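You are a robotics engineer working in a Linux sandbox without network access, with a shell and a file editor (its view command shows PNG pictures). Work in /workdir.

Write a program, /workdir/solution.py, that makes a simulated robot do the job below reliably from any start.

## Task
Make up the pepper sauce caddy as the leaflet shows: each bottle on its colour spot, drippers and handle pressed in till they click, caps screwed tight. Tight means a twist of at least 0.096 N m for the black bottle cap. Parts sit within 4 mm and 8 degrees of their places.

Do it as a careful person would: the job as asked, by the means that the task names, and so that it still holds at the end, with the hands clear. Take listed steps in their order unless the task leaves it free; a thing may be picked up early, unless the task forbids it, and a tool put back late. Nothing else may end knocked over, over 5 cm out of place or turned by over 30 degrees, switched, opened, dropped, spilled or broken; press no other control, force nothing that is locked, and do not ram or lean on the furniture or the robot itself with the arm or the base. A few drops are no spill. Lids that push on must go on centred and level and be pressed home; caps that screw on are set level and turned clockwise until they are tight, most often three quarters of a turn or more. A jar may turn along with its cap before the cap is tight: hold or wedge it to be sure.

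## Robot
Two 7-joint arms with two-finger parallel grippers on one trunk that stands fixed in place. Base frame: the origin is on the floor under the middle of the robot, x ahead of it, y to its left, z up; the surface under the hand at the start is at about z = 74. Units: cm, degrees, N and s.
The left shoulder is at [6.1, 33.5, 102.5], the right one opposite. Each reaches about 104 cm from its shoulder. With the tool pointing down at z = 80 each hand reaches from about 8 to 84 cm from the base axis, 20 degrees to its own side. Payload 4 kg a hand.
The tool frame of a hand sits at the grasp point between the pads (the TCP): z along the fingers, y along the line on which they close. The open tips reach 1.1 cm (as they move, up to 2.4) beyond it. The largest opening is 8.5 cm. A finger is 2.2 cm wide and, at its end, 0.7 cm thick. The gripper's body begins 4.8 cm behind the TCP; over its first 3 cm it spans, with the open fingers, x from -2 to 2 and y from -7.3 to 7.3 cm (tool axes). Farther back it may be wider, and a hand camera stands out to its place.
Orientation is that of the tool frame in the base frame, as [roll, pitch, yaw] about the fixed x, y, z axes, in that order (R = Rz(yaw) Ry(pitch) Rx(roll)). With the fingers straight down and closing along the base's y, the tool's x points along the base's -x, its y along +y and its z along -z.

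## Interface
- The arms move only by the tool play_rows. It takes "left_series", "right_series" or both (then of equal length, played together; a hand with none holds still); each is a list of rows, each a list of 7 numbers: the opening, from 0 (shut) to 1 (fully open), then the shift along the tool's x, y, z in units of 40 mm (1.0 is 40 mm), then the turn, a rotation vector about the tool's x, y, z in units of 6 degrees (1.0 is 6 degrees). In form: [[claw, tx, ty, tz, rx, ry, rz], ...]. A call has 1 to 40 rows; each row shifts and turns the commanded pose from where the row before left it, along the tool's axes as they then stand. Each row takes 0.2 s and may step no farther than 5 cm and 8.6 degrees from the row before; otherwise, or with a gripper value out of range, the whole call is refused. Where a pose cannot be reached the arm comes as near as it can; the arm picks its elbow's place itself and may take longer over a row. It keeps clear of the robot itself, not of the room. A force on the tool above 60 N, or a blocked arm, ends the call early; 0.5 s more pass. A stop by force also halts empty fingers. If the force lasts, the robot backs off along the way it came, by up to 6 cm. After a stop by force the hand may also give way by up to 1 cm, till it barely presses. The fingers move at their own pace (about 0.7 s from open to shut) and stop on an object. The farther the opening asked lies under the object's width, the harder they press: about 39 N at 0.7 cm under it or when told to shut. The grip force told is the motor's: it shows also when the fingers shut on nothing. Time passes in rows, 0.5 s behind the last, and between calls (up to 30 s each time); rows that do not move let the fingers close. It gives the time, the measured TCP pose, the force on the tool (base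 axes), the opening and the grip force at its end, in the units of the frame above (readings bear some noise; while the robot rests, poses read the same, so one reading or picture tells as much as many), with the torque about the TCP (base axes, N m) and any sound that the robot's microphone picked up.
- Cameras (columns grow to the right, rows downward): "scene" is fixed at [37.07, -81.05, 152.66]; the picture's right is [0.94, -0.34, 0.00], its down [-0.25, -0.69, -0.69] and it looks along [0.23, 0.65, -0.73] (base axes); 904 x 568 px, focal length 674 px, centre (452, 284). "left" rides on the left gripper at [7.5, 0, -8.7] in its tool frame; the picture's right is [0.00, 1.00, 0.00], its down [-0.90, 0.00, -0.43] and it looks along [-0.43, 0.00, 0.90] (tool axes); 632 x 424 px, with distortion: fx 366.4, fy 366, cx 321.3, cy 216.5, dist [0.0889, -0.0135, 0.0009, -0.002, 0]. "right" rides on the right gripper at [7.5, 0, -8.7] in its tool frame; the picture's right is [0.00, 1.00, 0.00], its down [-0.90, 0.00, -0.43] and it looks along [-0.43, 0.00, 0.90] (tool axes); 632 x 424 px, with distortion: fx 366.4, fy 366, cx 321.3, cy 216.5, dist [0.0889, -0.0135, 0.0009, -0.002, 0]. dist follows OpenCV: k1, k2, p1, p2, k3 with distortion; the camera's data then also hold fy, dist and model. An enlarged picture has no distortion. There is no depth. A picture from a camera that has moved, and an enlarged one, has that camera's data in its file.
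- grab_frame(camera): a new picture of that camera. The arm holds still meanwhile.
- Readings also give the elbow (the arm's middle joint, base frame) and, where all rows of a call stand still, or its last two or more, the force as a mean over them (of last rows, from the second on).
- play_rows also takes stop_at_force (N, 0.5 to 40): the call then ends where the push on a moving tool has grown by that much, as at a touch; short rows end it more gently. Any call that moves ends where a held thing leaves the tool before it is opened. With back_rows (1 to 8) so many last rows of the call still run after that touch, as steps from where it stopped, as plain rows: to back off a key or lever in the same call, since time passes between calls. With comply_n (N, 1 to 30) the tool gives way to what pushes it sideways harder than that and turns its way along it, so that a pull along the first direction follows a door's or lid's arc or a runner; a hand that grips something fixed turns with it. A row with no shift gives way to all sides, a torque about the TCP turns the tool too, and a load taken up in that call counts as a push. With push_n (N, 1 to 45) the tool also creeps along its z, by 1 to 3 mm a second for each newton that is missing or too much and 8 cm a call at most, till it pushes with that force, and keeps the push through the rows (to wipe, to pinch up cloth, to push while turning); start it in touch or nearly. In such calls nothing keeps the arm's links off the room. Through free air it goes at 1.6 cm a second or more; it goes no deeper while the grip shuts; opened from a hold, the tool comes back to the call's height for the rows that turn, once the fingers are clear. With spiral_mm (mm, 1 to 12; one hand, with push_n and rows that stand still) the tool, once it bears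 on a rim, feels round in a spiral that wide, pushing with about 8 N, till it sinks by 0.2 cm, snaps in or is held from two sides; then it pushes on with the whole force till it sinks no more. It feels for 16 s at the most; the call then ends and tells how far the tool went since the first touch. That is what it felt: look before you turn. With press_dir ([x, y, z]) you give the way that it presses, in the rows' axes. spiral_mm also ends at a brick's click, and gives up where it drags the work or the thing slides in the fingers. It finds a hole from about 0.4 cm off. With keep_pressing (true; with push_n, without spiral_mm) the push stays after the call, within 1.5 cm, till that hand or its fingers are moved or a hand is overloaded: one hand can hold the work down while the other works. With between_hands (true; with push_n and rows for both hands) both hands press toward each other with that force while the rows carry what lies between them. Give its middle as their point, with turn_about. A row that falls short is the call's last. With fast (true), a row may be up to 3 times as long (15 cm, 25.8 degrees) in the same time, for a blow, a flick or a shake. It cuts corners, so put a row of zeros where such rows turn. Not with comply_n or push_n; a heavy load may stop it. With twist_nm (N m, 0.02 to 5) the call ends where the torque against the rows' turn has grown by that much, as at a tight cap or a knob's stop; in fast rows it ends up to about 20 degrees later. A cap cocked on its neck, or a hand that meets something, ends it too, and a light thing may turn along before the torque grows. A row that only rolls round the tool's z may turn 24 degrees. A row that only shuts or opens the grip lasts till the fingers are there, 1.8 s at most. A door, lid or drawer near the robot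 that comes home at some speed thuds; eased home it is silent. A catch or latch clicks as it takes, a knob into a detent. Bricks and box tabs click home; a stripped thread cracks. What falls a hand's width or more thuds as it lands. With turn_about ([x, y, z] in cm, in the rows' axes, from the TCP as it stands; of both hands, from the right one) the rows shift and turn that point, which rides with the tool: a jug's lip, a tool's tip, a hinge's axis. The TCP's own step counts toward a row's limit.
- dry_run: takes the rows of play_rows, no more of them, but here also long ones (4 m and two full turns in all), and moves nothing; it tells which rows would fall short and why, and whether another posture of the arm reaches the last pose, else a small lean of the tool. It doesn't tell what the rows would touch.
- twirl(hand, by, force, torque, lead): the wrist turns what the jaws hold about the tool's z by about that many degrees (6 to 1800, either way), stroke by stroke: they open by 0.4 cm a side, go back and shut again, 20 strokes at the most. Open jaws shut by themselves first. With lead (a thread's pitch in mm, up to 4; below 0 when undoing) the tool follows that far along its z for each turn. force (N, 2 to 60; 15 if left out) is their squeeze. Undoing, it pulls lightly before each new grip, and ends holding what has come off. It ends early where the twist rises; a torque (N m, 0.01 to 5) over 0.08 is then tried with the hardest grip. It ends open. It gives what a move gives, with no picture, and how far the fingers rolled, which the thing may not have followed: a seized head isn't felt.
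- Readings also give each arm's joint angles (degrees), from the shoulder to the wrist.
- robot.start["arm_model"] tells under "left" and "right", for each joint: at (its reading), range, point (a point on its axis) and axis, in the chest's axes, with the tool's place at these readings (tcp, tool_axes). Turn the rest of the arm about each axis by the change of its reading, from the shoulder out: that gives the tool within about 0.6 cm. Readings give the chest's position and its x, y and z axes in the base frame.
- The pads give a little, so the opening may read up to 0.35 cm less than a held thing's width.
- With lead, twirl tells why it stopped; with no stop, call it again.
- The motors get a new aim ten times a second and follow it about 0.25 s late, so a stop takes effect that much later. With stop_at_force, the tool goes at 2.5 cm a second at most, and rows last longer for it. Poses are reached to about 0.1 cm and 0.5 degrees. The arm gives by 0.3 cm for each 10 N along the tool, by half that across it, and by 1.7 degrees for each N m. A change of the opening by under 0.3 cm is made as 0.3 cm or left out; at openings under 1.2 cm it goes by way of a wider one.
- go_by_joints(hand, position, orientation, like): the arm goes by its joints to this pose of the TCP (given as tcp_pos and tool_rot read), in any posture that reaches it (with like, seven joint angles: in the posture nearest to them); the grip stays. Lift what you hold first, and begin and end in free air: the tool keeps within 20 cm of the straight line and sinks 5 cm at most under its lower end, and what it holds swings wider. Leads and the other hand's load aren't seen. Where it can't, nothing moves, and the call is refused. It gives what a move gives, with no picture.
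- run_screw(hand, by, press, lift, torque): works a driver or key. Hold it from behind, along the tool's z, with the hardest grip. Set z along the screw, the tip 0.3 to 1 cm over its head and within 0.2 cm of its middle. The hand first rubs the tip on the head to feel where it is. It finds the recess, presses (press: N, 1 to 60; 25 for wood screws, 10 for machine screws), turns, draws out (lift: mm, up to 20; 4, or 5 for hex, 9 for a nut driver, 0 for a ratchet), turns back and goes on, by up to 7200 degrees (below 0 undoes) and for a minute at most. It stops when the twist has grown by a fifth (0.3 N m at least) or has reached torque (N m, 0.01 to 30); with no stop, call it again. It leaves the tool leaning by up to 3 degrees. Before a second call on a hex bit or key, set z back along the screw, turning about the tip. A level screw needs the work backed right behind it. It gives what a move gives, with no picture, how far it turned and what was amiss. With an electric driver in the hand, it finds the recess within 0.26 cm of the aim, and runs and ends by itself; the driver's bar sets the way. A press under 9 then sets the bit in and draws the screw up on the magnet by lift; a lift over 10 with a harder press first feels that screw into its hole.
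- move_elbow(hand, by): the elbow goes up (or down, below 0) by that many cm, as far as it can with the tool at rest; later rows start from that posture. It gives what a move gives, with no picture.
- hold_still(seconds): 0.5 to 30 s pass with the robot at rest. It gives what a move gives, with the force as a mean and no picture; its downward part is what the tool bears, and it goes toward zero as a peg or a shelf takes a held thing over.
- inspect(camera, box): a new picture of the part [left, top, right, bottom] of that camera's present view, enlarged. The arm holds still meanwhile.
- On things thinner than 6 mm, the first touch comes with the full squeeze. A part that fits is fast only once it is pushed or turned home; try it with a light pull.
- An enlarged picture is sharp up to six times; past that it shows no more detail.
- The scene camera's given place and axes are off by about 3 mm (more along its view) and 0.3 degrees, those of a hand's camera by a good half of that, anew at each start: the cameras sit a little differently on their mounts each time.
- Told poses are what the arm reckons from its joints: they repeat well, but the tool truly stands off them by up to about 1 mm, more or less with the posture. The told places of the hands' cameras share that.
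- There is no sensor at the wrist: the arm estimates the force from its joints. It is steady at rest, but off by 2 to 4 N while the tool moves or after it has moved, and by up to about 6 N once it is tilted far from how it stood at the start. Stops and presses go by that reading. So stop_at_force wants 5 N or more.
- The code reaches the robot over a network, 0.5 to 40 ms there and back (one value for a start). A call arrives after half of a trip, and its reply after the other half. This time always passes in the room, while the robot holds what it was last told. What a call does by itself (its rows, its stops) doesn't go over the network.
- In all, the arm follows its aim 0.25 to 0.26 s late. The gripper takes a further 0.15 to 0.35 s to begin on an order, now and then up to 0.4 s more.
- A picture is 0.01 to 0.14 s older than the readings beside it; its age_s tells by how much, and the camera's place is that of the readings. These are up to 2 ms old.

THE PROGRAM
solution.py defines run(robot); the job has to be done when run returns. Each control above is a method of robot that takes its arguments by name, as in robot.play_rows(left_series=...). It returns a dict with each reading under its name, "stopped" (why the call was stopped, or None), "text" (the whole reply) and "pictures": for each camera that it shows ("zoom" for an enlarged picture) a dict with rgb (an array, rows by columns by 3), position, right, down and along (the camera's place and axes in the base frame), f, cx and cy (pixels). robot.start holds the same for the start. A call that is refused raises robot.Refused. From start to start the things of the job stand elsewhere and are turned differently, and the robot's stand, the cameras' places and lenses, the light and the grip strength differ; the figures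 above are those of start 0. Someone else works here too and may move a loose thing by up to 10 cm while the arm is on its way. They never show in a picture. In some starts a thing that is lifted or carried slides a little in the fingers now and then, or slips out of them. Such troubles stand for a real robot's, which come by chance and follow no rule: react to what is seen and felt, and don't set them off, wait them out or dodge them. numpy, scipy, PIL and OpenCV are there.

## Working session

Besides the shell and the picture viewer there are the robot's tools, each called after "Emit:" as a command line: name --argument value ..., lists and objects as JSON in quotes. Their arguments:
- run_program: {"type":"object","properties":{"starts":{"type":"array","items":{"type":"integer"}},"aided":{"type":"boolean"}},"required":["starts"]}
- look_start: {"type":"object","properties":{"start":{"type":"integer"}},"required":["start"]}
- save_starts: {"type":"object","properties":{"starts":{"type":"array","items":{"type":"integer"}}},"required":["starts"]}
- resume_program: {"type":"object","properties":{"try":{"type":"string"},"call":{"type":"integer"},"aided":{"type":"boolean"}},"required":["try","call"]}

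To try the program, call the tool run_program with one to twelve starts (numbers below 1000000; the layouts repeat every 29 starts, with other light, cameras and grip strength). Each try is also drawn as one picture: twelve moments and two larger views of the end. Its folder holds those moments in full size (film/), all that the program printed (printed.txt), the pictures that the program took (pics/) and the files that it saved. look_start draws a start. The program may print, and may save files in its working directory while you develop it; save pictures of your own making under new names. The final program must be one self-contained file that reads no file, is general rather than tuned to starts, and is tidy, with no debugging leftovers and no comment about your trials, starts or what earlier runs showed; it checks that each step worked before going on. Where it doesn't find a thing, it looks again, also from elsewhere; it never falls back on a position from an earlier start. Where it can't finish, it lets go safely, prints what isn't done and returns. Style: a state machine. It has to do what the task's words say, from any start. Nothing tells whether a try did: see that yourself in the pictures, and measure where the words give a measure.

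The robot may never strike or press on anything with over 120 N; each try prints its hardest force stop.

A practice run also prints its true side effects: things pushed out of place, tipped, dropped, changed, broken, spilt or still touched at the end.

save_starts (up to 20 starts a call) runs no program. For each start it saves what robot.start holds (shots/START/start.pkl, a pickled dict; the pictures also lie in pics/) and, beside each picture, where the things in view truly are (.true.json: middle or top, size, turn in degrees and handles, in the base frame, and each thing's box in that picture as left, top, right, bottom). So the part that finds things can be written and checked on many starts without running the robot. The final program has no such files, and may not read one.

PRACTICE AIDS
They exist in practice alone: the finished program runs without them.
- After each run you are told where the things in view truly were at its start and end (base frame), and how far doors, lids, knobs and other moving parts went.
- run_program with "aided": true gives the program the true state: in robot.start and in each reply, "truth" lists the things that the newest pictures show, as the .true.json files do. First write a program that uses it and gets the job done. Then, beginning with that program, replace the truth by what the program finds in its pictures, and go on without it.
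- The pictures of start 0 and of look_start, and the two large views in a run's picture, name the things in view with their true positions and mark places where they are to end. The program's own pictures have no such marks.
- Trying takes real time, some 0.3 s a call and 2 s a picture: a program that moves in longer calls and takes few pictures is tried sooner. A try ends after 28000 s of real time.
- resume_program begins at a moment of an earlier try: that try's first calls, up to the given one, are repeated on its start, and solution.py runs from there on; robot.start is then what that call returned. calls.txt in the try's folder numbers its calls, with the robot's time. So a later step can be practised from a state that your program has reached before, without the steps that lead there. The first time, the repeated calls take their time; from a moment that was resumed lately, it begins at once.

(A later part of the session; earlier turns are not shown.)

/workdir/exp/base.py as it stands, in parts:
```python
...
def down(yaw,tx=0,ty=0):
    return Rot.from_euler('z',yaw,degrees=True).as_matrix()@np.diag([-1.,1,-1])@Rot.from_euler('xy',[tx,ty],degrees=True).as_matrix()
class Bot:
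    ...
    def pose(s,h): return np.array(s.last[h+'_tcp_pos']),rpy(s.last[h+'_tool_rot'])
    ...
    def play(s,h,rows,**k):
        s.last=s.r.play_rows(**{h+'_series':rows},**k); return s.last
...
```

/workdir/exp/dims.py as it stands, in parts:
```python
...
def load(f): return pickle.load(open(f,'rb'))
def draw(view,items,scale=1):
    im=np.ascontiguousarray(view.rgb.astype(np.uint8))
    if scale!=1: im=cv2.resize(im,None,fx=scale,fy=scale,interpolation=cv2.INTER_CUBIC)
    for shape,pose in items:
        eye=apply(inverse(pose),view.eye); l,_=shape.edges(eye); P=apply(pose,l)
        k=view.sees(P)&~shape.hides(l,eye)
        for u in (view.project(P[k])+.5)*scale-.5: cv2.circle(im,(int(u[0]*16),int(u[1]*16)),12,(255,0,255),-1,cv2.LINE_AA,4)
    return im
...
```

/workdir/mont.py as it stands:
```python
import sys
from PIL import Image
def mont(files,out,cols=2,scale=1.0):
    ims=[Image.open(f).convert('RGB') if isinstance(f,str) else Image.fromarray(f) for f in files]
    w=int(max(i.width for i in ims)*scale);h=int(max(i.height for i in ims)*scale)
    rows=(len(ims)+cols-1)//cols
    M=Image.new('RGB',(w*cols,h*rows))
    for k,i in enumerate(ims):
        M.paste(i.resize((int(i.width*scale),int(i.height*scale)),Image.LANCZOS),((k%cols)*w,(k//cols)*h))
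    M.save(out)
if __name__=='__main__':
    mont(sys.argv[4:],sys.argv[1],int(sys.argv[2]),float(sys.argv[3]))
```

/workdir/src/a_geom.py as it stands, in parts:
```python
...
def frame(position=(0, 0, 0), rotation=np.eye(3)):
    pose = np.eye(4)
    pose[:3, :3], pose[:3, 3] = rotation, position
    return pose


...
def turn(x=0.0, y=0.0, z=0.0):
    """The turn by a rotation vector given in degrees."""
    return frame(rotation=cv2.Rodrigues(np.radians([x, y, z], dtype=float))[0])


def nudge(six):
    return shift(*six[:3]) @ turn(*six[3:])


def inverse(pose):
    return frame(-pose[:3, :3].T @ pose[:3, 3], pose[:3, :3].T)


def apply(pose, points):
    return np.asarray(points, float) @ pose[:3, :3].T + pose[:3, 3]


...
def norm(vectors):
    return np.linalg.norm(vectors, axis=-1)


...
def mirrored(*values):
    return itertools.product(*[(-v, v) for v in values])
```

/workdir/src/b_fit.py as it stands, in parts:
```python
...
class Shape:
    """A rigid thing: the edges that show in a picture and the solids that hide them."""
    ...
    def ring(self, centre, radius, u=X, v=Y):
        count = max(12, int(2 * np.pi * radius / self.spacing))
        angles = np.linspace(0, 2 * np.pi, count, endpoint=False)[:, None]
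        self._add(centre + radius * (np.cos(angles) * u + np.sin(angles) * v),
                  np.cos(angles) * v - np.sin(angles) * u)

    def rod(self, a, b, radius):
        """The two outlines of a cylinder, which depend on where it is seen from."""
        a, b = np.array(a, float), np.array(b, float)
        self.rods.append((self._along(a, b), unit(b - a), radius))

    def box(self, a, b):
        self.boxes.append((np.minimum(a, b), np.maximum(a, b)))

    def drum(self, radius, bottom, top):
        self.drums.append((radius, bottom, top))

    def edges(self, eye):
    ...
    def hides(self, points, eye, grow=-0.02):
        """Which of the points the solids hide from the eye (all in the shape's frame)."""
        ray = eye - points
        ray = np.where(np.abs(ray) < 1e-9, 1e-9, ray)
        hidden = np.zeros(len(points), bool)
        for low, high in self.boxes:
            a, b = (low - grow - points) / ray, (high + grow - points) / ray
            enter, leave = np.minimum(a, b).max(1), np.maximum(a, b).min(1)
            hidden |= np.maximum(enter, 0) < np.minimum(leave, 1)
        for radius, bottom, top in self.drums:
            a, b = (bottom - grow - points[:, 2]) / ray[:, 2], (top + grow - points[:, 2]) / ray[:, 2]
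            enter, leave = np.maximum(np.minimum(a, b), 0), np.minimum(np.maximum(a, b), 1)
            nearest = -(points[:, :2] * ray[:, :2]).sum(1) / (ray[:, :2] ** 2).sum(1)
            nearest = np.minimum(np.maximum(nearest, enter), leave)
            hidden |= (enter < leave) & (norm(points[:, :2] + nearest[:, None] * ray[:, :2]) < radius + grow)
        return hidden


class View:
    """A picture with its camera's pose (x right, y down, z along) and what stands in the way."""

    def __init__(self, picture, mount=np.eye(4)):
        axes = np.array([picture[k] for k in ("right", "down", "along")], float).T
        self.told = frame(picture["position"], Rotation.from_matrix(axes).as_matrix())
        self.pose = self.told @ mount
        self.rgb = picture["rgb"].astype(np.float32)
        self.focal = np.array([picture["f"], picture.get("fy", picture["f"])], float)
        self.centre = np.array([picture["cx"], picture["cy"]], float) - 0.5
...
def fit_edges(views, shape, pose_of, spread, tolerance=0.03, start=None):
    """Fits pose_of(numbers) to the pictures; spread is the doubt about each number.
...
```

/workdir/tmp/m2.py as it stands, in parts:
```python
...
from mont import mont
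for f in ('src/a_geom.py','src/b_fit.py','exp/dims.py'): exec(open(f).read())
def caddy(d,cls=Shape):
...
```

View /workdir/tmp/a.png

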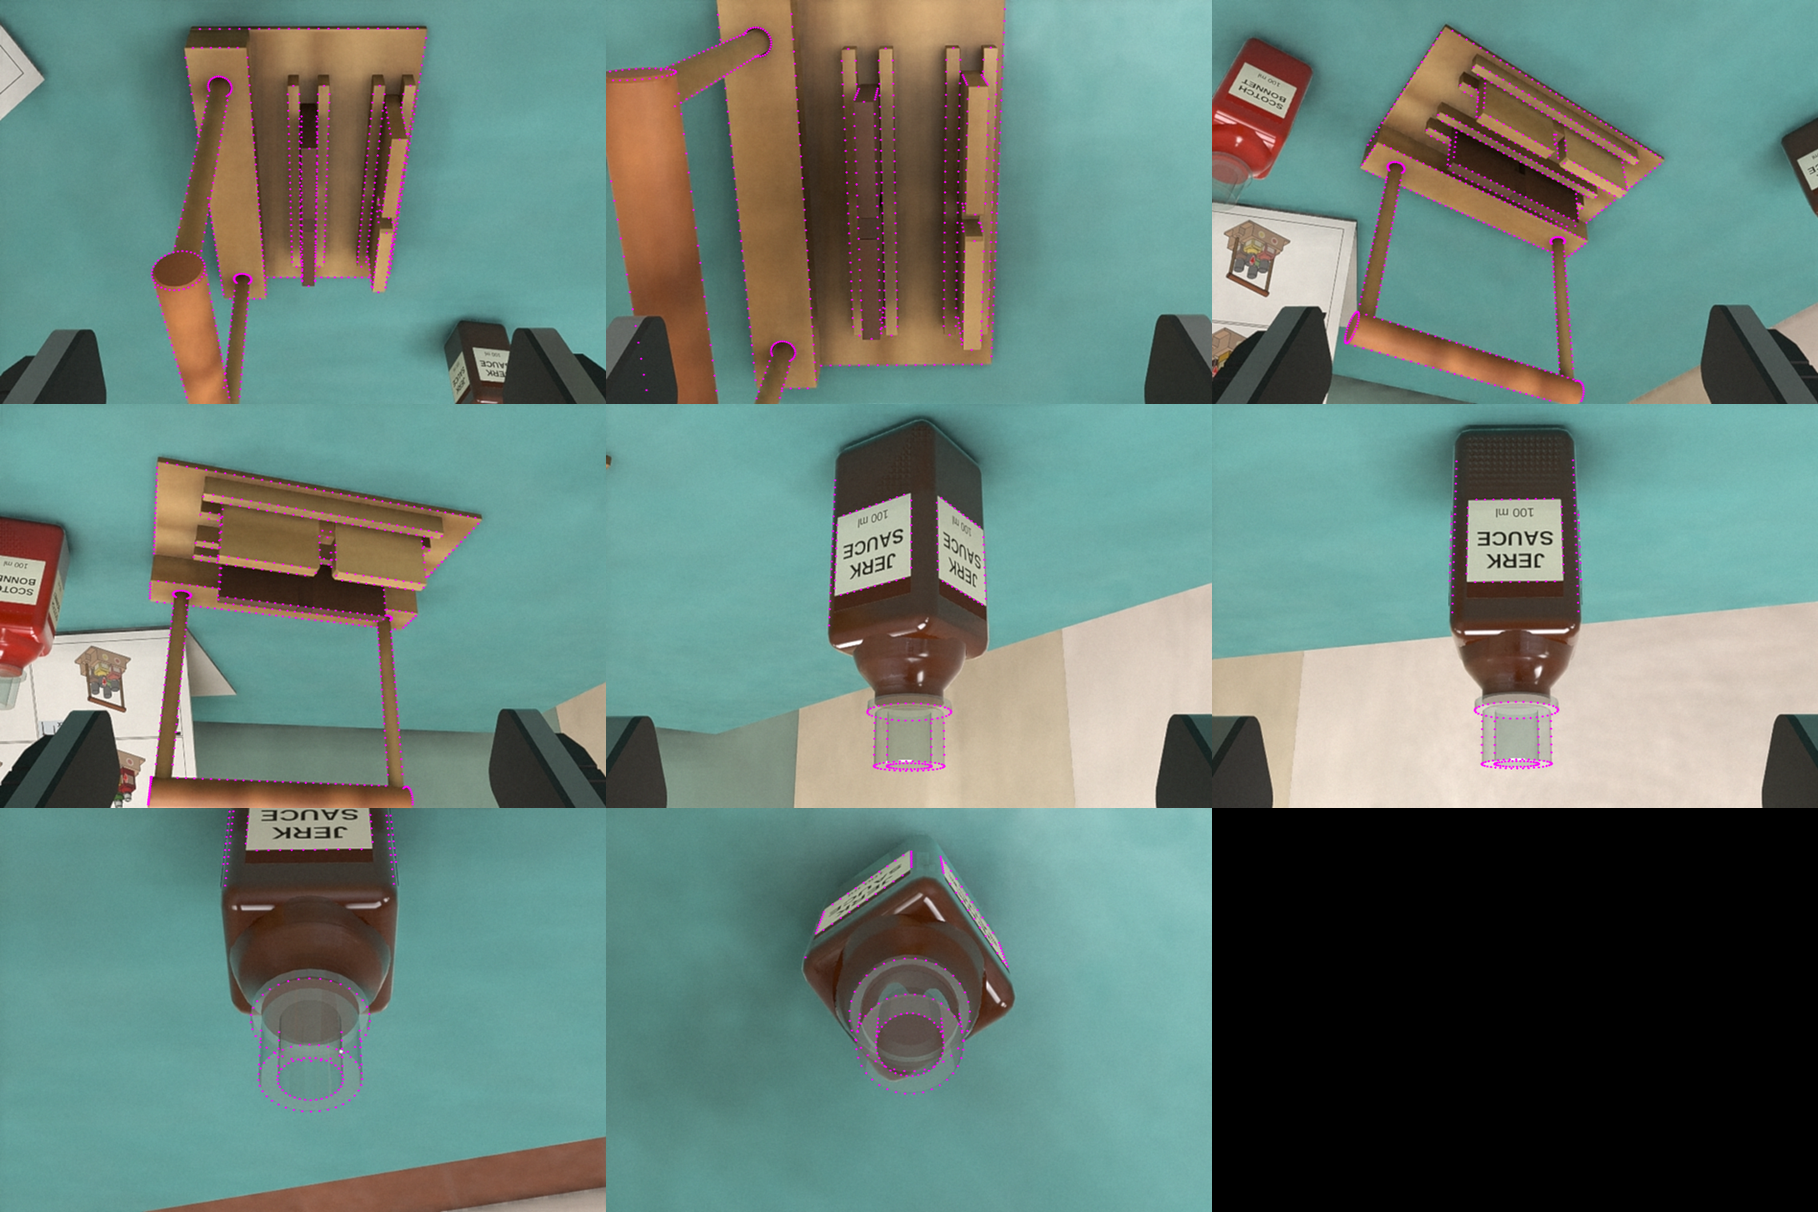

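```bash
cd /workdir; cat > exp/e3.py <<'E'
def run(robot):
    b=Bot(robot); h='left'
    p,R=b.pose(h); S={'p':p,'R':R}
    def go(path,tag,**k):
        rows=[]
        for p,R in path:
            rows.append([1.0]+[float(x) for x in S['R'].T@(np.array(p)-S['p'])/4]+[float(x) for x in Rot.from_matrix(S['R'].T@R).as_rotvec(degrees=True)/6]); S['p'],S['R']=np.array(p,float),R
        r=b.play(h,rows,**k); p1,R1=b.pose(h)
        print(tag,'e(mm)',np.round((p1-S['p'])*10,1),'deg',np.round(Rot.from_matrix(R1@S['R'].T).as_rotvec(degrees=True),1),r[h+'_ft_force'],r['clock'])
    def line(p,R,n):
        p0,R0=S['p'],S['R']; rv=Rot.from_matrix(R0.T@R).as_rotvec()
        return [(p0+(np.array(p)-p0)*(i+1)/n,R0@Rot.from_rotvec(rv*(i+1)/n).as_matrix()) for i in range(n)]
    R=down(40); P=np.array([50,0,100.])
    go(line(P,R,10),'move')
    for i in range(3): go(line(P,R,1),'zero')
    go(line(P,R,10),'zero10')
    for i in range(10): go(line(P+[.02*(i+1),0,0],R,1),'x+')
    for i in range(8): go(line(P+[.2,.02*(i+1),0],R,1),'y+')
    for i in range(8): go(line(P+[.2,.16,0],down(40+.15*(i+1)),1),'yaw+')
    for i in range(5): go(line(P-[0,0,i+1],R,5),'down1cm')
    for i in range(5): go(line(P-[0,0,5.3+.3*i],R,3),'down3mm')
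    rng=np.random.default_rng(0)
    for j in range(4):
        Q=P+rng.uniform(-4,4,3); R=down(40+rng.uniform(-20,20))
        go(line(Q,R,6),'move')
        path=[]
        for i in range(8):
            a=(-1)**i*(1-i/8)
            path.append((Q+a*np.array([.2,.2,.2]),Rot.from_rotvec(a*np.array([.7,.7,1.]),degrees=True).as_matrix()@R))
        go(path+[(Q,R)],' dither')
    for j in range(4):
        Q=P+rng.uniform(-4,4,3); R=down(40+rng.uniform(-20,20))
        go(line(Q,R,20)+[(Q,R)]*5,'slow move')
        go(line(Q-[0,0,1.5],R,6),' down',stop_at_force=8)
E
cat exp/base.py exp/e3.py > solution.py
```

```text
(no output)
```

Emit:
run_program --starts '[2,4]'

```text
start 2: the program ran to its end; ended at 85 s after 57 calls; force stops 0; side effects: none; picture: runs/005_start2/film.png
truly, at the start (base frame, cm): gift caddy middle [64.3, -8.7, 76.6], turned 179.0 degrees; long pale divider middle [63.3, 26.6, 76.6], turned -96.0 degrees; short dark divider middle [67.8, 26.2, 76.6], turned -96.0 degrees; red sauce bottle middle [69.5, 9.0, 79.6], turned -96.0 degrees; yellow sauce bottle middle [44.7, 8.3, 79.6], turned 136.0 degrees; green sauce bottle middle [54.7, 7.7, 79.6], turned 13.0 degrees; brown sauce bottle middle [55.7, 44.5, 79.6], turned -106.0 degrees; white dripper middle [69.9, 2.7, 75.0], turned 97.0 degrees; black bottle cap middle [58.3, -41.5, 75.6], turned -154.0 degrees; white dripper middle [38.4, -39.2, 75.0], turned 157.0 degrees; black bottle cap middle [52.6, 0.9, 75.6], turned -80.0 degrees; white dripper middle [77.0, -44.6, 75.0], turned 66.0 degrees; black bottle cap middle [54.0, -27.9, 75.6], turned -65.0 degrees; white dripper middle [51.9, -18.8, 75.0], turned -136.0 degrees; black bottle cap middle [46.5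, -20.6, 75.6], turned 157.0 degrees; caddy handle middle [72.3, 25.7, 82.3], turned -96.0 degrees
truly, at the end (base frame, cm): gift caddy middle [64.3, -8.7, 76.6], turned 179.0 degrees; long pale divider middle [63.3, 26.6, 76.6], turned -96.0 degrees; short dark divider middle [67.8, 26.2, 76.6], turned -96.0 degrees; red sauce bottle middle [69.5, 9.0, 79.6], turned -96.0 degrees; yellow sauce bottle middle [44.7, 8.3, 79.6], turned 136.0 degrees; green sauce bottle middle [54.7, 7.7, 79.6], turned 13.0 degrees; brown sauce bottle middle [55.7, 44.5, 79.6], turned -106.0 degrees; white dripper middle [69.9, 2.7, 75.0], turned 97.0 degrees; black bottle cap middle [58.3, -41.5, 75.6], turned -154.0 degrees; white dripper middle [38.4, -39.2, 75.0], turned 157.0 degrees; black bottle cap middle [52.6, 0.9, 75.6], turned -80.0 degrees; white dripper middle [77.0, -44.6, 75.0], turned 66.0 degrees; black bottle cap middle [54.0, -27.9, 75.6], turned -65.0 degrees; white dripper middle [51.9, -18.8, 75.0], turned -136.0 degrees; black bottle cap middle [46.5, -20.6, 75.6], turned 157.0 degrees; caddy handle middle [72.3, 25.7, 82.3], turned -96.0 degrees
 20.5
yaw+ e(mm) [-0.6  0.3 -0.4] deg [-0.1  0.2 -0.1] [0.5, 0.1, -2.0] 21.2
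yaw+ e(mm) [-0.5  0.3 -0.4] deg [-0.1  0.2 -0.3] [0.5, 0.0, -1.9] 21.9
yaw+ e(mm) [-0.6  0.3 -0.4] deg [-0.1  0.2  0. ] [1.2, -0.5, -1.7] 22.6
yaw+ e(mm) [-0.5  0.3 -0.4] deg [-0.1  0.2 -0.1] [1.2, -0.4, -1.7] 23.4
yaw+ e(mm) [-0.5  0.3 -0.4] deg [-0.1  0.2 -0.2] [1.2, -0.4, -1.8] 24.1
yaw+ e(mm) [-0.5  0.3 -0.5] deg [-0.1  0.2  0.1] [1.4, 0.2, -1.5] 24.8
yaw+ e(mm) [-0.5  0.3 -0.4] deg [-0.1  0.2 -0. ] [1.4, 0.2, -1.5] 25.5
yaw+ e(mm) [-0.5  0.3 -0.4] deg [-0.1  0.2 -0.2] [1.5, 0.2, -1.5] 26.3
down1cm e(mm) [-0.2  0.6 -0.6] deg [-0.1  0.2 -0. ] [0.6, 0.5, -1.0] 27.8
down1cm e(mm) [-0.5  0.5 -0.4] deg [ 0.   0.3 -0. ] [-0.2, 0.6, -1.8] 29.3
down1cm e(mm) [ 0.1  0.5 -0.6] deg [ 0.   0.3 -0. ] [-1.0, 0.5, -2.0] 30.8
down1cm e(mm) [ 0.1  0.2 -0.1] deg [-0.1  0.2 -0. ] [-0.4, 0.9, -2.6] 32.4
down1cm e(mm) [-0.6  0.7 -0.6] deg [ 0.   0.3 -0. ] [1.3, -0.9, -2.5] 34.0
down3mm e(mm) [-0.2  0.7  0. ] deg [-0.1  0.2 -0. ] [0.3, -0.2, -1.6] 35.2
down3mm e(mm) [-0.2  0.8 -0.5] deg [-0.1  0.2 -0. ] [0.3, -0.3, -0.3] 36.3
down3mm e(mm) [-0.2  0.6 -0.6] deg [-0.1  0.2 -0. ] [-0.2, 0.0, -1.4] 37.4
down3mm e(mm) [-0.2  0.3  0.1] deg [-0.1  0.2 -0. ] [-0.5, -0.4, -0.5] 38.5
down3mm e(mm) [-0.2  0.6 -0.3] deg [-0.1  0.2 -0. ] [-0.3, 0.0, -0.9] 39.6
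move e(mm) [-0.4  0.9 -0.5] deg [-0.1 -0.   0. ] [1.1, 0.6, -1.6] 41.4
 dither e(mm) [-0.7  0.3 -0.8] deg [-0.1 -0.1  0. ] [1.1, 0.9, -1.9] 43.7
move e(mm) [-0.6  1.  -0.2] deg [-0.2  0.1  0. ] [0.7, -1.0, -2.2] 45.4
 dither e(mm) [-1.  -0.  -0.6] deg [-0.1 -0.   0. ] [0.1, 1.1, -1.5] 47.7
move e(mm) [-0.7  0.7 -0.3] deg [ 0.2 -0.2  0.2] [1.4, 0.3, -1.7] 49.5
 dither e(mm) [-0.7  0.5 -0.8] deg [ 0.2 -0.   0.1] [-0.1, 0.9, -0.7] 51.8
move e(mm) [-0.2 -0.3 -0.3] deg [ 0.2  0.2 -0.1] [1.2, -0.3, -0.6] 53.5
 dither e(mm) [-0.6 -0.1 -0.3] deg [-0.  -0.1 -0.1] [-0.4, 0.7, -1.9] 55.8
slow move e(mm) [-0.7  0.2  0.4] deg [ 0.1  0.1 -0.1] [0.8, 0.2, -1.3] 61.4
 down e(mm) [-0.5  0.2  0.5] deg [ 0.1  0.1 -0.1] [0.7, 1.8, -1.5] 63.1
slow move e(mm) [ 1.8  4.6 -3.7] deg [-0.2  1.2  0.4] [4.8, 3.9, -6.8] 68.6
 down e(mm) [1.4 1.8 3.5] deg [-0.9  1.   0.2] [2.5, 2.1, -2.6] 70.6
slow move e(mm) [-0.5  0.5  3.8] deg [-0.2 -0.2 -0.3] [0.5, 0.9, -1.6] 76.1
 down e(mm) [-0.4  0.3  3.9] deg [-0.2 -0.1 -0.3] [0.0, 0.9, -2.0] 77.8
slow move e(mm) [-0.8  0.3  3.5] deg [-0.1 -0.2 -0.1] [1.7, 1.0, -1.1] 83.3
 down e(mm) [-0.7  0.5  3.1] deg [-0.  -0.1 -0.1] [1.3, 0.4, -2.6] 85.1

start 4: the program ran to its end; ended at 79 s after 57 calls; force stops 0; side effects: none; picture: runs/005_start4/film.png
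truly, at the start (base frame, cm): gift caddy middle [53.1, 1.9, 76.6], turned -87.0 degrees; long pale divider middle [73.1, 31.4, 76.6], turned -104.0 degrees; short dark divider middle [77.5, 30.3, 76.6], turned -104.0 degrees; red sauce bottle middle [72.9, 15.2, 79.6], turned 12.0 degrees; yellow sauce bottle middle [46.7, 43.5, 79.6], turned 72.0 degrees; green sauce bottle middle [42.6, 23.8, 79.6], turned 12.0 degrees; brown sauce bottle middle [47.8, 32.1, 79.6], turned -72.0 degrees; white dripper middle [70.2, -3.4, 75.0], turned 0.0 degrees; black bottle cap middle [44.2, -11.3, 75.6], turned -117.0 degrees; white dripper middle [73.7, 7.0, 75.0], turned 119.0 degrees; black bottle cap middle [54.2, -11.5, 75.6], turned -21.0 degrees; white dripper middle [59.2, -11.6, 75.0], turned 27.0 degrees; black bottle cap middle [62.9, 6.2, 75.6], turned -107.0 degrees; white dripper middle [75.8, -3.4, 75.0], turned 121.0 degrees; black bottle cap middle [55.8, -33.5, 75.6], turned 36.0 degrees; caddy handle middle [81.8, 29.2, 82.3], turned -104.0 degrees
truly, at the end (base frame, cm): gift caddy middle [53.1, 1.9, 76.6], turned -87.0 degrees; long pale divider middle [73.1, 31.4, 76.6], turned -104.0 degrees; short dark divider middle [77.5, 30.3, 76.6], turned -104.0 degrees; red sauce bottle middle [72.9, 15.2, 79.6], turned 12.0 degrees; yellow sauce bottle middle [46.7, 43.5, 79.6], turned 72.0 degrees; green sauce bottle middle [42.6, 23.8, 79.6], turned 12.0 degrees; brown sauce bottle middle [47.8, 32.1, 79.6], turned -72.0 degrees; white dripper middle [70.2, -3.4, 75.0], turned 0.0 degrees; black bottle cap middle [44.2, -11.3, 75.6], turned -117.0 degrees; white dripper middle [73.7, 7.0, 75.0], turned 119.0 degrees; black bottle cap middle [54.2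, -11.5, 75.6], turned -21.0 degrees; white dripper middle [59.2, -11.6, 75.0], turned 27.0 degrees; black bottle cap middle [62.9, 6.2, 75.6], turned -107.0 degrees; white dripper middle [75.8, -3.4, 75.0], turned 121.0 degrees; black bottle cap middle [55.8, -33.5, 75.6], turned 36.0 degrees; caddy handle middle [81.8, 29.2, 82.3], turned -104.0 degrees
403e+02 3.660e+01] deg [ -0.   -0.1 -15. ] [-0.4, 0.6, 0.0] 22.7
yaw+ e(mm) [  0.2 141.3  36.5] deg [ -0.   -0.1 -15.2] [0.0, 0.3, -0.3] 23.5
yaw+ e(mm) [  0.2 141.3  36.5] deg [ -0.   -0.1 -15.3] [0.0, 0.2, -0.4] 24.4
yaw+ e(mm) [ -0.9 141.4  36.6] deg [ -0.   -0.1 -15.5] [0.1, 0.1, -0.5] 25.3
yaw+ e(mm) [ -0.7 141.6  35.3] deg [  0.1  -0.4 -15.3] [0.7, 0.2, 0.8] 26.1
down1cm e(mm) [1.000e-01 1.405e+02 3.630e+01] deg [  0.   0. -15.] [1.2, -1.3, -0.2] 27.6
down1cm e(mm) [-1.000e-01  1.406e+02  3.690e+01] deg [ -0.1   0.  -15.1] [1.2, 0.6, -0.7] 29.2
down1cm e(mm) [ -0.2 140.5  37. ] deg [  0.    0.  -15.1] [1.9, 0.6, -0.5] 30.7
down1cm e(mm) [ -0.2 140.5  36.4] deg [ -0.1   0.1 -15.1] [1.1, 1.3, -1.7] 32.2
down1cm e(mm) [  0.  141.   36.6] deg [ -0.1   0.  -15. ] [1.2, 0.6, 0.2] 33.7
down3mm e(mm) [  0.2 140.2  36.7] deg [ -0.1  -0.1 -15.1] [0.8, 0.6, 0.2] 34.8
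down3mm e(mm) [1.000e-01 1.405e+02 3.700e+01] deg [ -0.1   0.1 -15.1] [1.1, -0.1, 0.2] 35.9
down3mm e(mm) [1.000e-01 1.405e+02 3.630e+01] deg [ -0.1   0.1 -15.1] [0.0, -0.1, -0.4] 37.0
down3mm e(mm) [  0.3 140.6  36.7] deg [ -0.1   0.  -15.1] [0.1, 0.0, -0.1] 38.2
down3mm e(mm) [  0.6 140.6  36.8] deg [ -0.1   0.  -15.1] [0.4, -0.6, -0.7] 39.3
move e(mm) [ -5.2 137.7  37.6] deg [  0.    0.  -14.9] [0.3, 0.6, -2.2] 41.0
 dither e(mm) [ -5.1 138.   37.1] deg [ -0.1  -0.1 -14.9] [1.1, -0.4, -0.7] 43.3
move e(mm) [ -1.2 118.8  22. ] deg [ -0.1  -0.3 -23.9] [0.4, -0.6, -1.5] 44.8
 dither e(mm) [ -0.9 120.7  22.3] deg [  0.4  -0.2 -24. ] [-0.4, 0.4, -2.1] 45.5
move e(mm) [  1.1 129.4  21.7] deg [  0.   -0.3 -23.8] [1.8, 0.2, -0.9] 47.2
 dither e(mm) [  1.6 129.4  22. ] deg [  0.   -0.3 -24. ] [2.0, 0.0, -0.8] 49.6
move e(mm) [-30.4 124.7  22.2] deg [  0.4  -0.2 -23.8] [0.7, -0.2, -1.9] 51.4
 dither e(mm) [-30.  124.8  22.5] deg [  0.2  -0.3 -23.9] [1.2, -0.3, -2.2] 53.7
slow move e(mm) [-13.5 121.4  22.8] deg [  0.1  -0.3 -24.2] [1.3, 2.2, 0.1] 59.2
 down e(mm) [-13.1 121.9  23. ] deg [  0.1  -0.3 -24.2] [-1.6, -0.1, 0.1] 61.0
slow move e(mm) [-21.5 151.5  22.1] deg [  0.2  -0.3 -24. ] [2.3, -0.3, -2.1] 66.5
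 down e(mm) [-21.6 151.7  22.3] deg [  0.2  -0.3 -24. ] [0.5, -0.3, -1.4] 68.2
slow move e(mm) [-51.1 132.4  -5.4] deg [  0.4  -0.3 -32.7] [1.0, -1.1, -1.6] 70.3
 down e(mm) [-50.7 132.2  -5.2] deg [  0.4  -0.3 -32.7] [0.3, 0.0, -0.8] 72.0
slow move e(mm) [-40.2 125.9  -5.3] deg [  0.2  -0.3 -32.8] [-0.2, -0.6, -0.7] 77.5
 down e(mm) [-40.4 126.1  -5.3] deg [  0.2  -0.3 -32.9] [-2.0, 0.4, -1.6] 79.2
```

```bash
cd /workdir; ls -d --full-time runs/*/printed.txt | tail -2; d=$(ls -d runs/* | tail -1); head -24 $d/printed.txt | cut -c1-170
```

```text
-rw-r--r-- 1 agent agent 4098 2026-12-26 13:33:08.485264522 +0000 runs/005_start2/printed.txt
-rw-r--r-- 1 agent agent 4677 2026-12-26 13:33:01.947943667 +0000 runs/005_start4/printed.txt
move e(mm) [1.000e-01 1.395e+02 3.620e+01] deg [  0.1  -0.2 -15. ] [1.1, 1.7, -0.4] 2.2
zero e(mm) [ -0.2 139.8  36.7] deg [ -0.   -0.1 -14.9] [1.2, 1.5, -0.2] 2.9
zero e(mm) [ -0.2 139.8  36.7] deg [ -0.   -0.1 -14.9] [1.3, 1.4, -0.3] 3.6
zero e(mm) [ -0.2 139.8  36.7] deg [ -0.   -0.1 -14.9] [1.3, 1.5, -0.2] 4.3
zero10 e(mm) [ -0.2 139.8  36.7] deg [ -0.   -0.1 -14.9] [1.3, 1.4, -0.2] 6.8
x+ e(mm) [ -0.4 139.8  36.7] deg [ -0.   -0.1 -14.9] [1.3, 1.5, -0.1] 7.5
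x+ e(mm) [ -0.6 139.8  36.7] deg [ -0.   -0.1 -14.9] [1.3, 1.4, -0.1] 8.2
x+ e(mm) [ -0.8 139.8  36.7] deg [ -0.   -0.1 -14.9] [1.3, 1.4, -0.2] 9.0
x+ e(mm) [  0.2 140.1  36.4] deg [ -0.   -0.1 -14.9] [0.7, 1.9, 0.1] 9.7
x+ e(mm) [-1.00e-01  1.40e+02  3.65e+01] deg [ -0.   -0.1 -14.9] [0.7, 1.8, -0.1] 10.4
x+ e(mm) [ -0.3 140.   36.5] deg [ -0.   -0.1 -14.9] [0.7, 1.8, 0.0] 11.1
x+ e(mm) [ -0.5 140.   36.5] deg [ -0.   -0.1 -14.9] [0.7, 1.8, -0.1] 11.8
x+ e(mm) [ -0.7 140.   36.5] deg [ -0.   -0.1 -14.9] [0.7, 1.8, 0.0] 12.5
x+ e(mm) [  0.2 140.2  36.6] deg [ -0.   -0.1 -14.9] [0.5, 0.9, -0.6] 13.2
x+ e(mm) [-1.000e-01  1.402e+02  3.660e+01] deg [ -0.   -0.1 -14.9] [0.6, 0.9, -0.6] 14.0
y+ e(mm) [-1.000e-01  1.399e+02  3.660e+01] deg [ -0.   -0.1 -14.9] [0.5, 0.8, -0.7] 14.7
y+ e(mm) [-1.000e-01  1.401e+02  3.650e+01] deg [ -0.   -0.1 -15. ] [0.4, 0.7, -0.4] 15.4
y+ e(mm) [-1.000e-01  1.405e+02  3.660e+01] deg [ -0.   -0.1 -14.9] [-0.1, 0.8, -0.3] 16.1
y+ e(mm) [-1.000e-01  1.402e+02  3.660e+01] deg [ -0.   -0.1 -14.9] [-0.1, 0.8, -0.2] 16.8
y+ e(mm) [-1.00e-01  1.40e+02  3.66e+01] deg [ -0.   -0.1 -14.9] [0.0, 0.8, -0.2] 17.5
y+ e(mm) [-1.000e-01  1.398e+02  3.660e+01] deg [ -0.   -0.1 -14.9] [-0.2, 0.7, -0.3] 18.2
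y+ e(mm) [-1.000e-01  1.396e+02  3.660e+01] deg [ -0.   -0.1 -14.9] [-0.2, 0.7, -0.3] 19.0
y+ e(mm) [1.000e-01 1.405e+02 3.650e+01] deg [ -0.   -0.1 -14.9] [-0.4, 0.4, -0.1] 19.7
yaw+ e(mm) [1.000e-01 1.404e+02 3.670e+01] deg [ -0.   -0.1 -15.1] [-0.5, 0.4, -0.1] 20.4
```

```bash
cd /workdir; python3 - <<'E'
s=open('src/b_fit.py').read()
s=s.replace('''class View:
''','''    def distance(self, points):
        """How far each point is from the nearest solid (below zero inside it)."""
        beyond = [np.abs(points - (low + high) / 2) - (high - low) / 2 for low, high in self.boxes]
        beyond += [np.stack([norm(points[..., :2]) - radius,
                             np.abs(points[..., 2] - (bottom + top) / 2) - (top - bottom) / 2], -1)
                   for radius, bottom, top in self.drums]
        return np.min([norm(np.maximum(b, 0)) + np.minimum(b.max(-1), 0) for b in beyond], 0)

    def corners(self):
        solids = self.boxes + [((-r, -r, bottom), (r, r, top)) for r, bottom, top in self.drums]
        return np.array([c for low, high in solids for c in itertools.product(*zip(low, high))], float)


class View:
''').replace('''        return hidden


    def distance''','''        return hidden

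    def distance''')
s=s.replace('''    def drum(self,''','''    def block(self, a, b):
        """A box whose top shows its four edges."""
        self.box(a, b)
        self.line((a[0], a[1], b[2]), (b[0], a[1], b[2]), b, (a[0], b[1], b[2]), (a[0], a[1], b[2]))

    def drum(self,''')
open('src/b_fit.py','w').write(s)
E
cat > src/c_shapes.py <<'E'


# ----------------------------------------------------------------------------
# The kit's parts (each with its origin in the middle of its foot) and the hand
# ----------------------------------------------------------------------------

FLOOR, RIM = 0.8, 5.2                       # heights in the caddy
CELL = 2.7                                  # a colour spot lies this far from both dividers
SOCKET, SOCKET_TOP = 7.4, 3.4
PLATE_HEIGHT = 4.4
RACK_FLOOR, RACK_PITCH = 0.4, 4.5
COLLAR, MOUTH = 9.5, 11.2                   # heights on a bottle
PLUG, FLANGE_TOP, NOZZLE_TOP = 0.8, 1.6, 2.0
CAP_HEIGHT = 3.2
BAR = 15.0                                  # height of the handle's bar over its feet


def caddy_shape():
    shape = Shape(0.4)
    inner, groove = 4.955, 0.465
    for signs in mirrored(1, 1):
        m = np.array([*signs, 1])
        shape.line(*m * [(6.0, 0, RIM), (6.0, groove, RIM), (inner, groove, RIM), (inner, inner, RIM),
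                         (groove, inner, RIM), (groove, 5.45, RIM), (0, 5.45, RIM)])
        shape.line(*m * [(0, 5.95, RIM), (6.4, 5.95, RIM), (6.4, 0, RIM)])
        shape.line(*m * [(6.4, 5.95, FLOOR), (8.6, 5.95, FLOOR), (8.6, 1.6, FLOOR)])
        shape.line(*m * [(6.4, 1.6, SOCKET_TOP), (8.6, 1.6, SOCKET_TOP), (8.6, 0, SOCKET_TOP)])
        shape.line(*m * [(inner, groove, RIM), (inner, groove, FLOOR), (inner, inner, FLOOR),
                         (groove, inner, FLOOR), (groove, inner, RIM)])
        for on_floor, on_wall in ((1.617, 1.27), (1.17, 0.87)):
            shape.ring(m * (CELL, CELL, FLOOR + 0.02), on_floor)
            shape.ring(m * (CELL, 5.98, 3.05), on_wall, X, Z)
        shape.box(m * (inner, groove, 0), m * (6.4, 5.95, RIM))
        shape.box(m * (groove, inner, 0), m * (6.4, 5.95, RIM))
    for side in (-1, 1):
        shape.box((side * 6.0, -5.95, 0), (side * 6.4, 5.95, RIM))
        shape.box((-6.4, side * 5.45, 0), (6.4, side * 5.95, RIM))
        shape.box((side * 6.4, -1.6, 0), (side * 8.6, 1.6, SOCKET_TOP))
        shape.ring((side * SOCKET, 0, SOCKET_TOP), 0.567)
    shape.box((-8.6, -5.95, 0), (8.6, 5.95, FLOOR))
    return shape


def divider_shape(half, slot_on_top):
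    shape = Shape(0.2)
    thick, top, slot = 0.405, PLATE_HEIGHT, 0.465
    for signs in mirrored(1, 1):
        m = np.array([*signs, 1])
        inner = 0.6 if slot_on_top else 0.0
        shape.line(*m * [(inner, thick, top), (half, thick, top), (half, thick, 0), (0.6, thick, 0)])
    for side in (-1, 1):
        across = [(half, top), (half, 0)] + [(0.6, top)] * slot_on_top
        for x, z in across:
            shape.line((side * x, -thick, z), (side * x, thick, z))
            shape.line((side * x, -0.7 * thick, z), (side * x, 0.7 * thick, z))
        shape.box((side * slot, -thick, 0), (side * half, thick, top))
    low = 0 if slot_on_top else top / 2
    shape.box((-half, -thick, low), (half, thick, low + top / 2))
    return shape


def rack_shape():
    shape = Shape(0.5)
    shape.block((-9.5, -6, 0), (9.5, 6, RACK_FLOOR))
    shape.block((-9.5, 3, 0), (9.5, 6, 2.4))
    for side in (-1, 1):
        shape.ring((side * SOCKET, RACK_PITCH, 2.4), 0.6)
        for middle in (-RACK_PITCH, 0):
            shape.block((-7, middle + side * 0.5, 0), (7, middle + side * 1.1, 1.6))
    return shape


def handle_shape():
    shape = Shape(0.35)
    for side in (-1, 1):
        x = side * SOCKET
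        shape.rod((x, 0, 0.2), (x, 0, BAR - 0.9), 0.49)
        shape.ring((side * 8.1, 0, BAR), 0.9, Y, Z)
        shape.box((x - 0.34, -0.34, 0), (x + 0.34, 0.34, BAR))
    shape.rod((-8.1, 0, BAR), (8.1, 0, BAR), 0.9)
    shape.box((-8.1, -0.63, BAR - 0.63), (8.1, 0.63, BAR + 0.63))
    return shape


def bottle_shape():
    shape = Shape(0.2)
    for quarter in range(4):
        side = turn(z=90 * quarter)
        shape.line(*apply(side, [(2.115, -1.52, 2.95), (2.115, 1.52, 2.95), (2.115, 1.52, 5.85),
                                 (2.115, -1.52, 5.85), (2.115, -1.52, 2.95)]))
        shape.rod(*apply(side, [(1.62, 1.62, 0.8), (1.62, 1.62, 7.0)]), 0.46)
    for radius in (0.7, 1.1):
        shape.ring((0, 0, MOUTH), radius)
        shape.rod((0, 0, COLLAR + 0.1), (0, 0, MOUTH), radius)
    shape.ring((0, 0, COLLAR), 1.346)
    shape.box((-2.1, -1.6, 0), (2.1, 1.6, 7.3))
    shape.box((-1.6, -2.1, 0), (1.6, 2.1, 7.3))
    shape.drum(1.7, 0, 8.3)
    return shape


def dripper_shape():
    shape = Shape(0.12)
    for height, radius in ((PLUG, 1.058), (FLANGE_TOP, 1.058), (FLANGE_TOP, 0.5), (NOZZLE_TOP, 0.305),
                           (NOZZLE_TOP, 0.127), (0.12, 0.645)):
        shape.ring((0, 0, height), radius)
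    shape.rod((0, 0, PLUG), (0, 0, FLANGE_TOP), 1.058)
    shape.drum(1.058, PLUG, FLANGE_TOP)
    shape.drum(0.645, 0.12, PLUG)
    shape.drum(0.3, 0, NOZZLE_TOP)
    return shape


def cap_shape():
    shape = Shape(0.15)
    for height, radius in ((0, 1.49), (CAP_HEIGHT - 0.11, 1.467), (CAP_HEIGHT, 1.371)):
        shape.ring((0, 0, height), radius)
    shape.rod((0, 0, 0), (0, 0, 2.8), 1.497)
    shape.drum(1.46, 0, CAP_HEIGHT - 0.12)
    return shape


def finger_tip(width):
    """How far the fingertips reach beyond the TCP at this opening."""
    return np.sqrt(5.75 ** 2 - (width / 2 - 0.55) ** 2) - 3.3


def fingers_shape(width):
    """The fingers as the hand's camera sees them, in the tool's frame."""
    shape = Shape(0.15)
    pad, tip = width / 2 + 0.02, finger_tip(width)
    for side in (-1, 1):
        m = np.array([1, side, 1])
        for back in (0.155, 0.67):
            shape.line(*m * [(1.1, pad + back, tip - 3.74), (1.1, pad + back, tip - 0.3)])
        shape.line(*m * [(1.1, pad + 0.155, tip - 3.74), (1.1, pad + 0.67, tip - 3.74)])
        shape.line(*m * [(0.87, pad + 0.1, tip), (0.87, pad + 0.65, tip)])
        shape.line(*m * [(-1.08, pad, tip - 0.6), (-1.08, pad, tip - 3.2)])
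        shape.line(*m * [(0.7, pad, tip), (-0.7, pad, tip)])
    return shape


def fingers_cover(width):
    """What the fingers hide from the hand's camera."""
    shape = Shape(1.0)
    pad, tip = width / 2, finger_tip(width)
    for side in (-1, 1):
        m = np.array([1, side, 1])
        shape.box(m * (-1.1, pad, tip - 3.8), m * (1.1, pad + 0.7, tip))
        shape.box(m * (-0.8, pad + 0.6, tip - 4.0), m * (0.8, pad + 1.5, tip - 0.8))
        shape.box(m * (-2.0, pad + 0.15, -8.0), m * (2.0, 7.5, tip - 3.6))
    return shape


def hand_balls(width):
    """The hand as balls (x, y, z, radius) in the tool's frame."""
    pad, tip = width / 2, finger_tip(width)
    swing = np.arctan2(4.4, 3.7) - np.arccos((pad - 0.55) / 5.75)
    knuckle = np.array([3.06 + 3.17 * np.cos(swing + 0.12), -8.35 - 3.17 * np.sin(swing + 0.12)])
    links = [((pad + 0.38, tip - 0.38), (pad + 0.38, tip - 3.4), 0.72, 0.4),
             ((pad + 0.9, tip - 1.5), (pad + 2.2, tip - 4.8), 0.4, 0.6),
             ((pad + 2.57, tip - 5.1), knuckle, 0.7, 0.65),
             ((pad + 0.77, tip - 4.45), (1.32, -7.75), 1.35, 0.6),
             (knuckle, (3.06, -8.35), 0.9, 0.7)]
    balls = [(side_x * x, side_y * y, z, radius) for a, b, x, radius in links
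             for y, z in np.linspace(a, b, 4) for side_x, side_y in mirrored(1, 1)]
    balls += [(0, y, -8.4, 2.2) for y in (-2, 0, 2)] + [(0, 0, z, 3.9) for z in range(-12, -33, -4)]
    balls += [(8.2, 0, -10.2, 3.0), (5, 0, -11.5, 1.5), (-4.5, 0, -11.5, 2.9)]
    balls += [(6, y, -17, 2.2) for y in (-3, 0, 3)]
    return np.array(balls)
E
cat > tmp/m7.py <<'E'
import sys,time; sys.path[:0]=['.']
from mont import mont
for f in ('src/a_geom.py','src/b_fit.py','src/c_shapes.py','exp/dims.py'): exec(open(f).read())
out=[];ims=[]
for s in range(15):
    st=load(f'shots/{s}/start.pkl')
    for h in ('left','right'):
        v=View(st['pictures'][h]); T=frame(st[h+'_tcp_pos'],Rotation.from_euler('xyz',st[h+'_tool_rot'],degrees=True).as_matrix())
        sh=fingers_shape(8.51)
        pf=lambda n: v.told@inverse(nudge(n))@inverse(v.told)@T
        n,sup,dbt=fit_edges([v],sh,pf,[.17]*3+[.17]*3,tolerance=.02)
        true=inverse(T)@v.told@nudge(n)
        out.append([*n,*true[:3,3],*(inverse(T)@v.told)[:3,3],sup])
        if s in(0,7,3): ims.append(draw(v,[(sh,pf(n))],1.5)[330:])
o=np.array(out); np.set_printoptions(precision=2,suppress=True,linewidth=150); print(o[:8]); print(o.mean(0)); print(o.std(0)); print(o[:,-1],dbt)
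mont(ims,'tmp/a.png',2,.8)
print(hand_balls(.8)[32:48:4],hand_balls(8.5)[32:48:4])
E
python3 tmp/m7.py
```

```text
[[ 0.16  0.01 -0.17  0.04 -0.02 -0.08  7.68  0.11 -8.85  7.62 -0.05 -8.69  0.91]
 [ 0.13  0.27  0.21 -0.06 -0.12 -0.09  7.29  0.04 -8.71  7.63 -0.09 -8.78  0.94]
 [ 0.04  0.21 -0.09 -0.    0.07  0.16  7.36 -0.04 -8.84  7.51 -0.08 -8.67  0.93]
 [ 0.14  0.   -0.17  0.01  0.09  0.04  7.53  0.07 -8.91  7.46 -0.07 -8.76  0.9 ]
 [ 0.05 -0.   -0.02  0.03 -0.    0.03  7.51 -0.01 -8.71  7.5  -0.06 -8.69  0.93]
 [ 0.   -0.11  0.03  0.13 -0.11 -0.05  7.49 -0.03 -8.66  7.41 -0.04 -8.74  0.92]
 [-0.15 -0.09 -0.13  0.04  0.01  0.13  7.62 -0.07 -8.75  7.48  0.08 -8.67  0.92]
 [-0.14 -0.05 -0.27  0.05  0.05  0.09  7.71 -0.07 -8.97  7.54  0.07 -8.75  0.86]]
[ 0.02  0.01 -0.08  0.04 -0.02  0.01  7.55  0.01 -8.79  7.52 -0.01 -8.71  0.93]
[0.13 0.13 0.19 0.05 0.06 0.09 0.12 0.1  0.18 0.07 0.07 0.04 0.02]
[0.91 0.94 0.93 0.9  0.93 0.92 0.92 0.86 0.94 0.94 0.95 0.95 0.91 0.94 0.86 0.93 0.95 0.94 0.92 0.92 0.92 0.89 0.93 0.96 0.93 0.92 0.92 0.92 0.95
 0.95] [0.03 0.02 0.01 0.14 0.13 0.09]
[[-0.7  -2.97 -2.65  0.65]
 [-0.7  -3.87 -3.95  0.65]
 [-0.7  -4.77 -5.25  0.65]
 [-0.7  -5.67 -6.55  0.65]] [[-0.7  -6.82 -4.    0.65]
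 [-0.7  -6.62 -5.58  0.65]
 [-0.7  -6.41 -7.15  0.65]
 [-0.7  -6.21 -8.73  0.65]]
```

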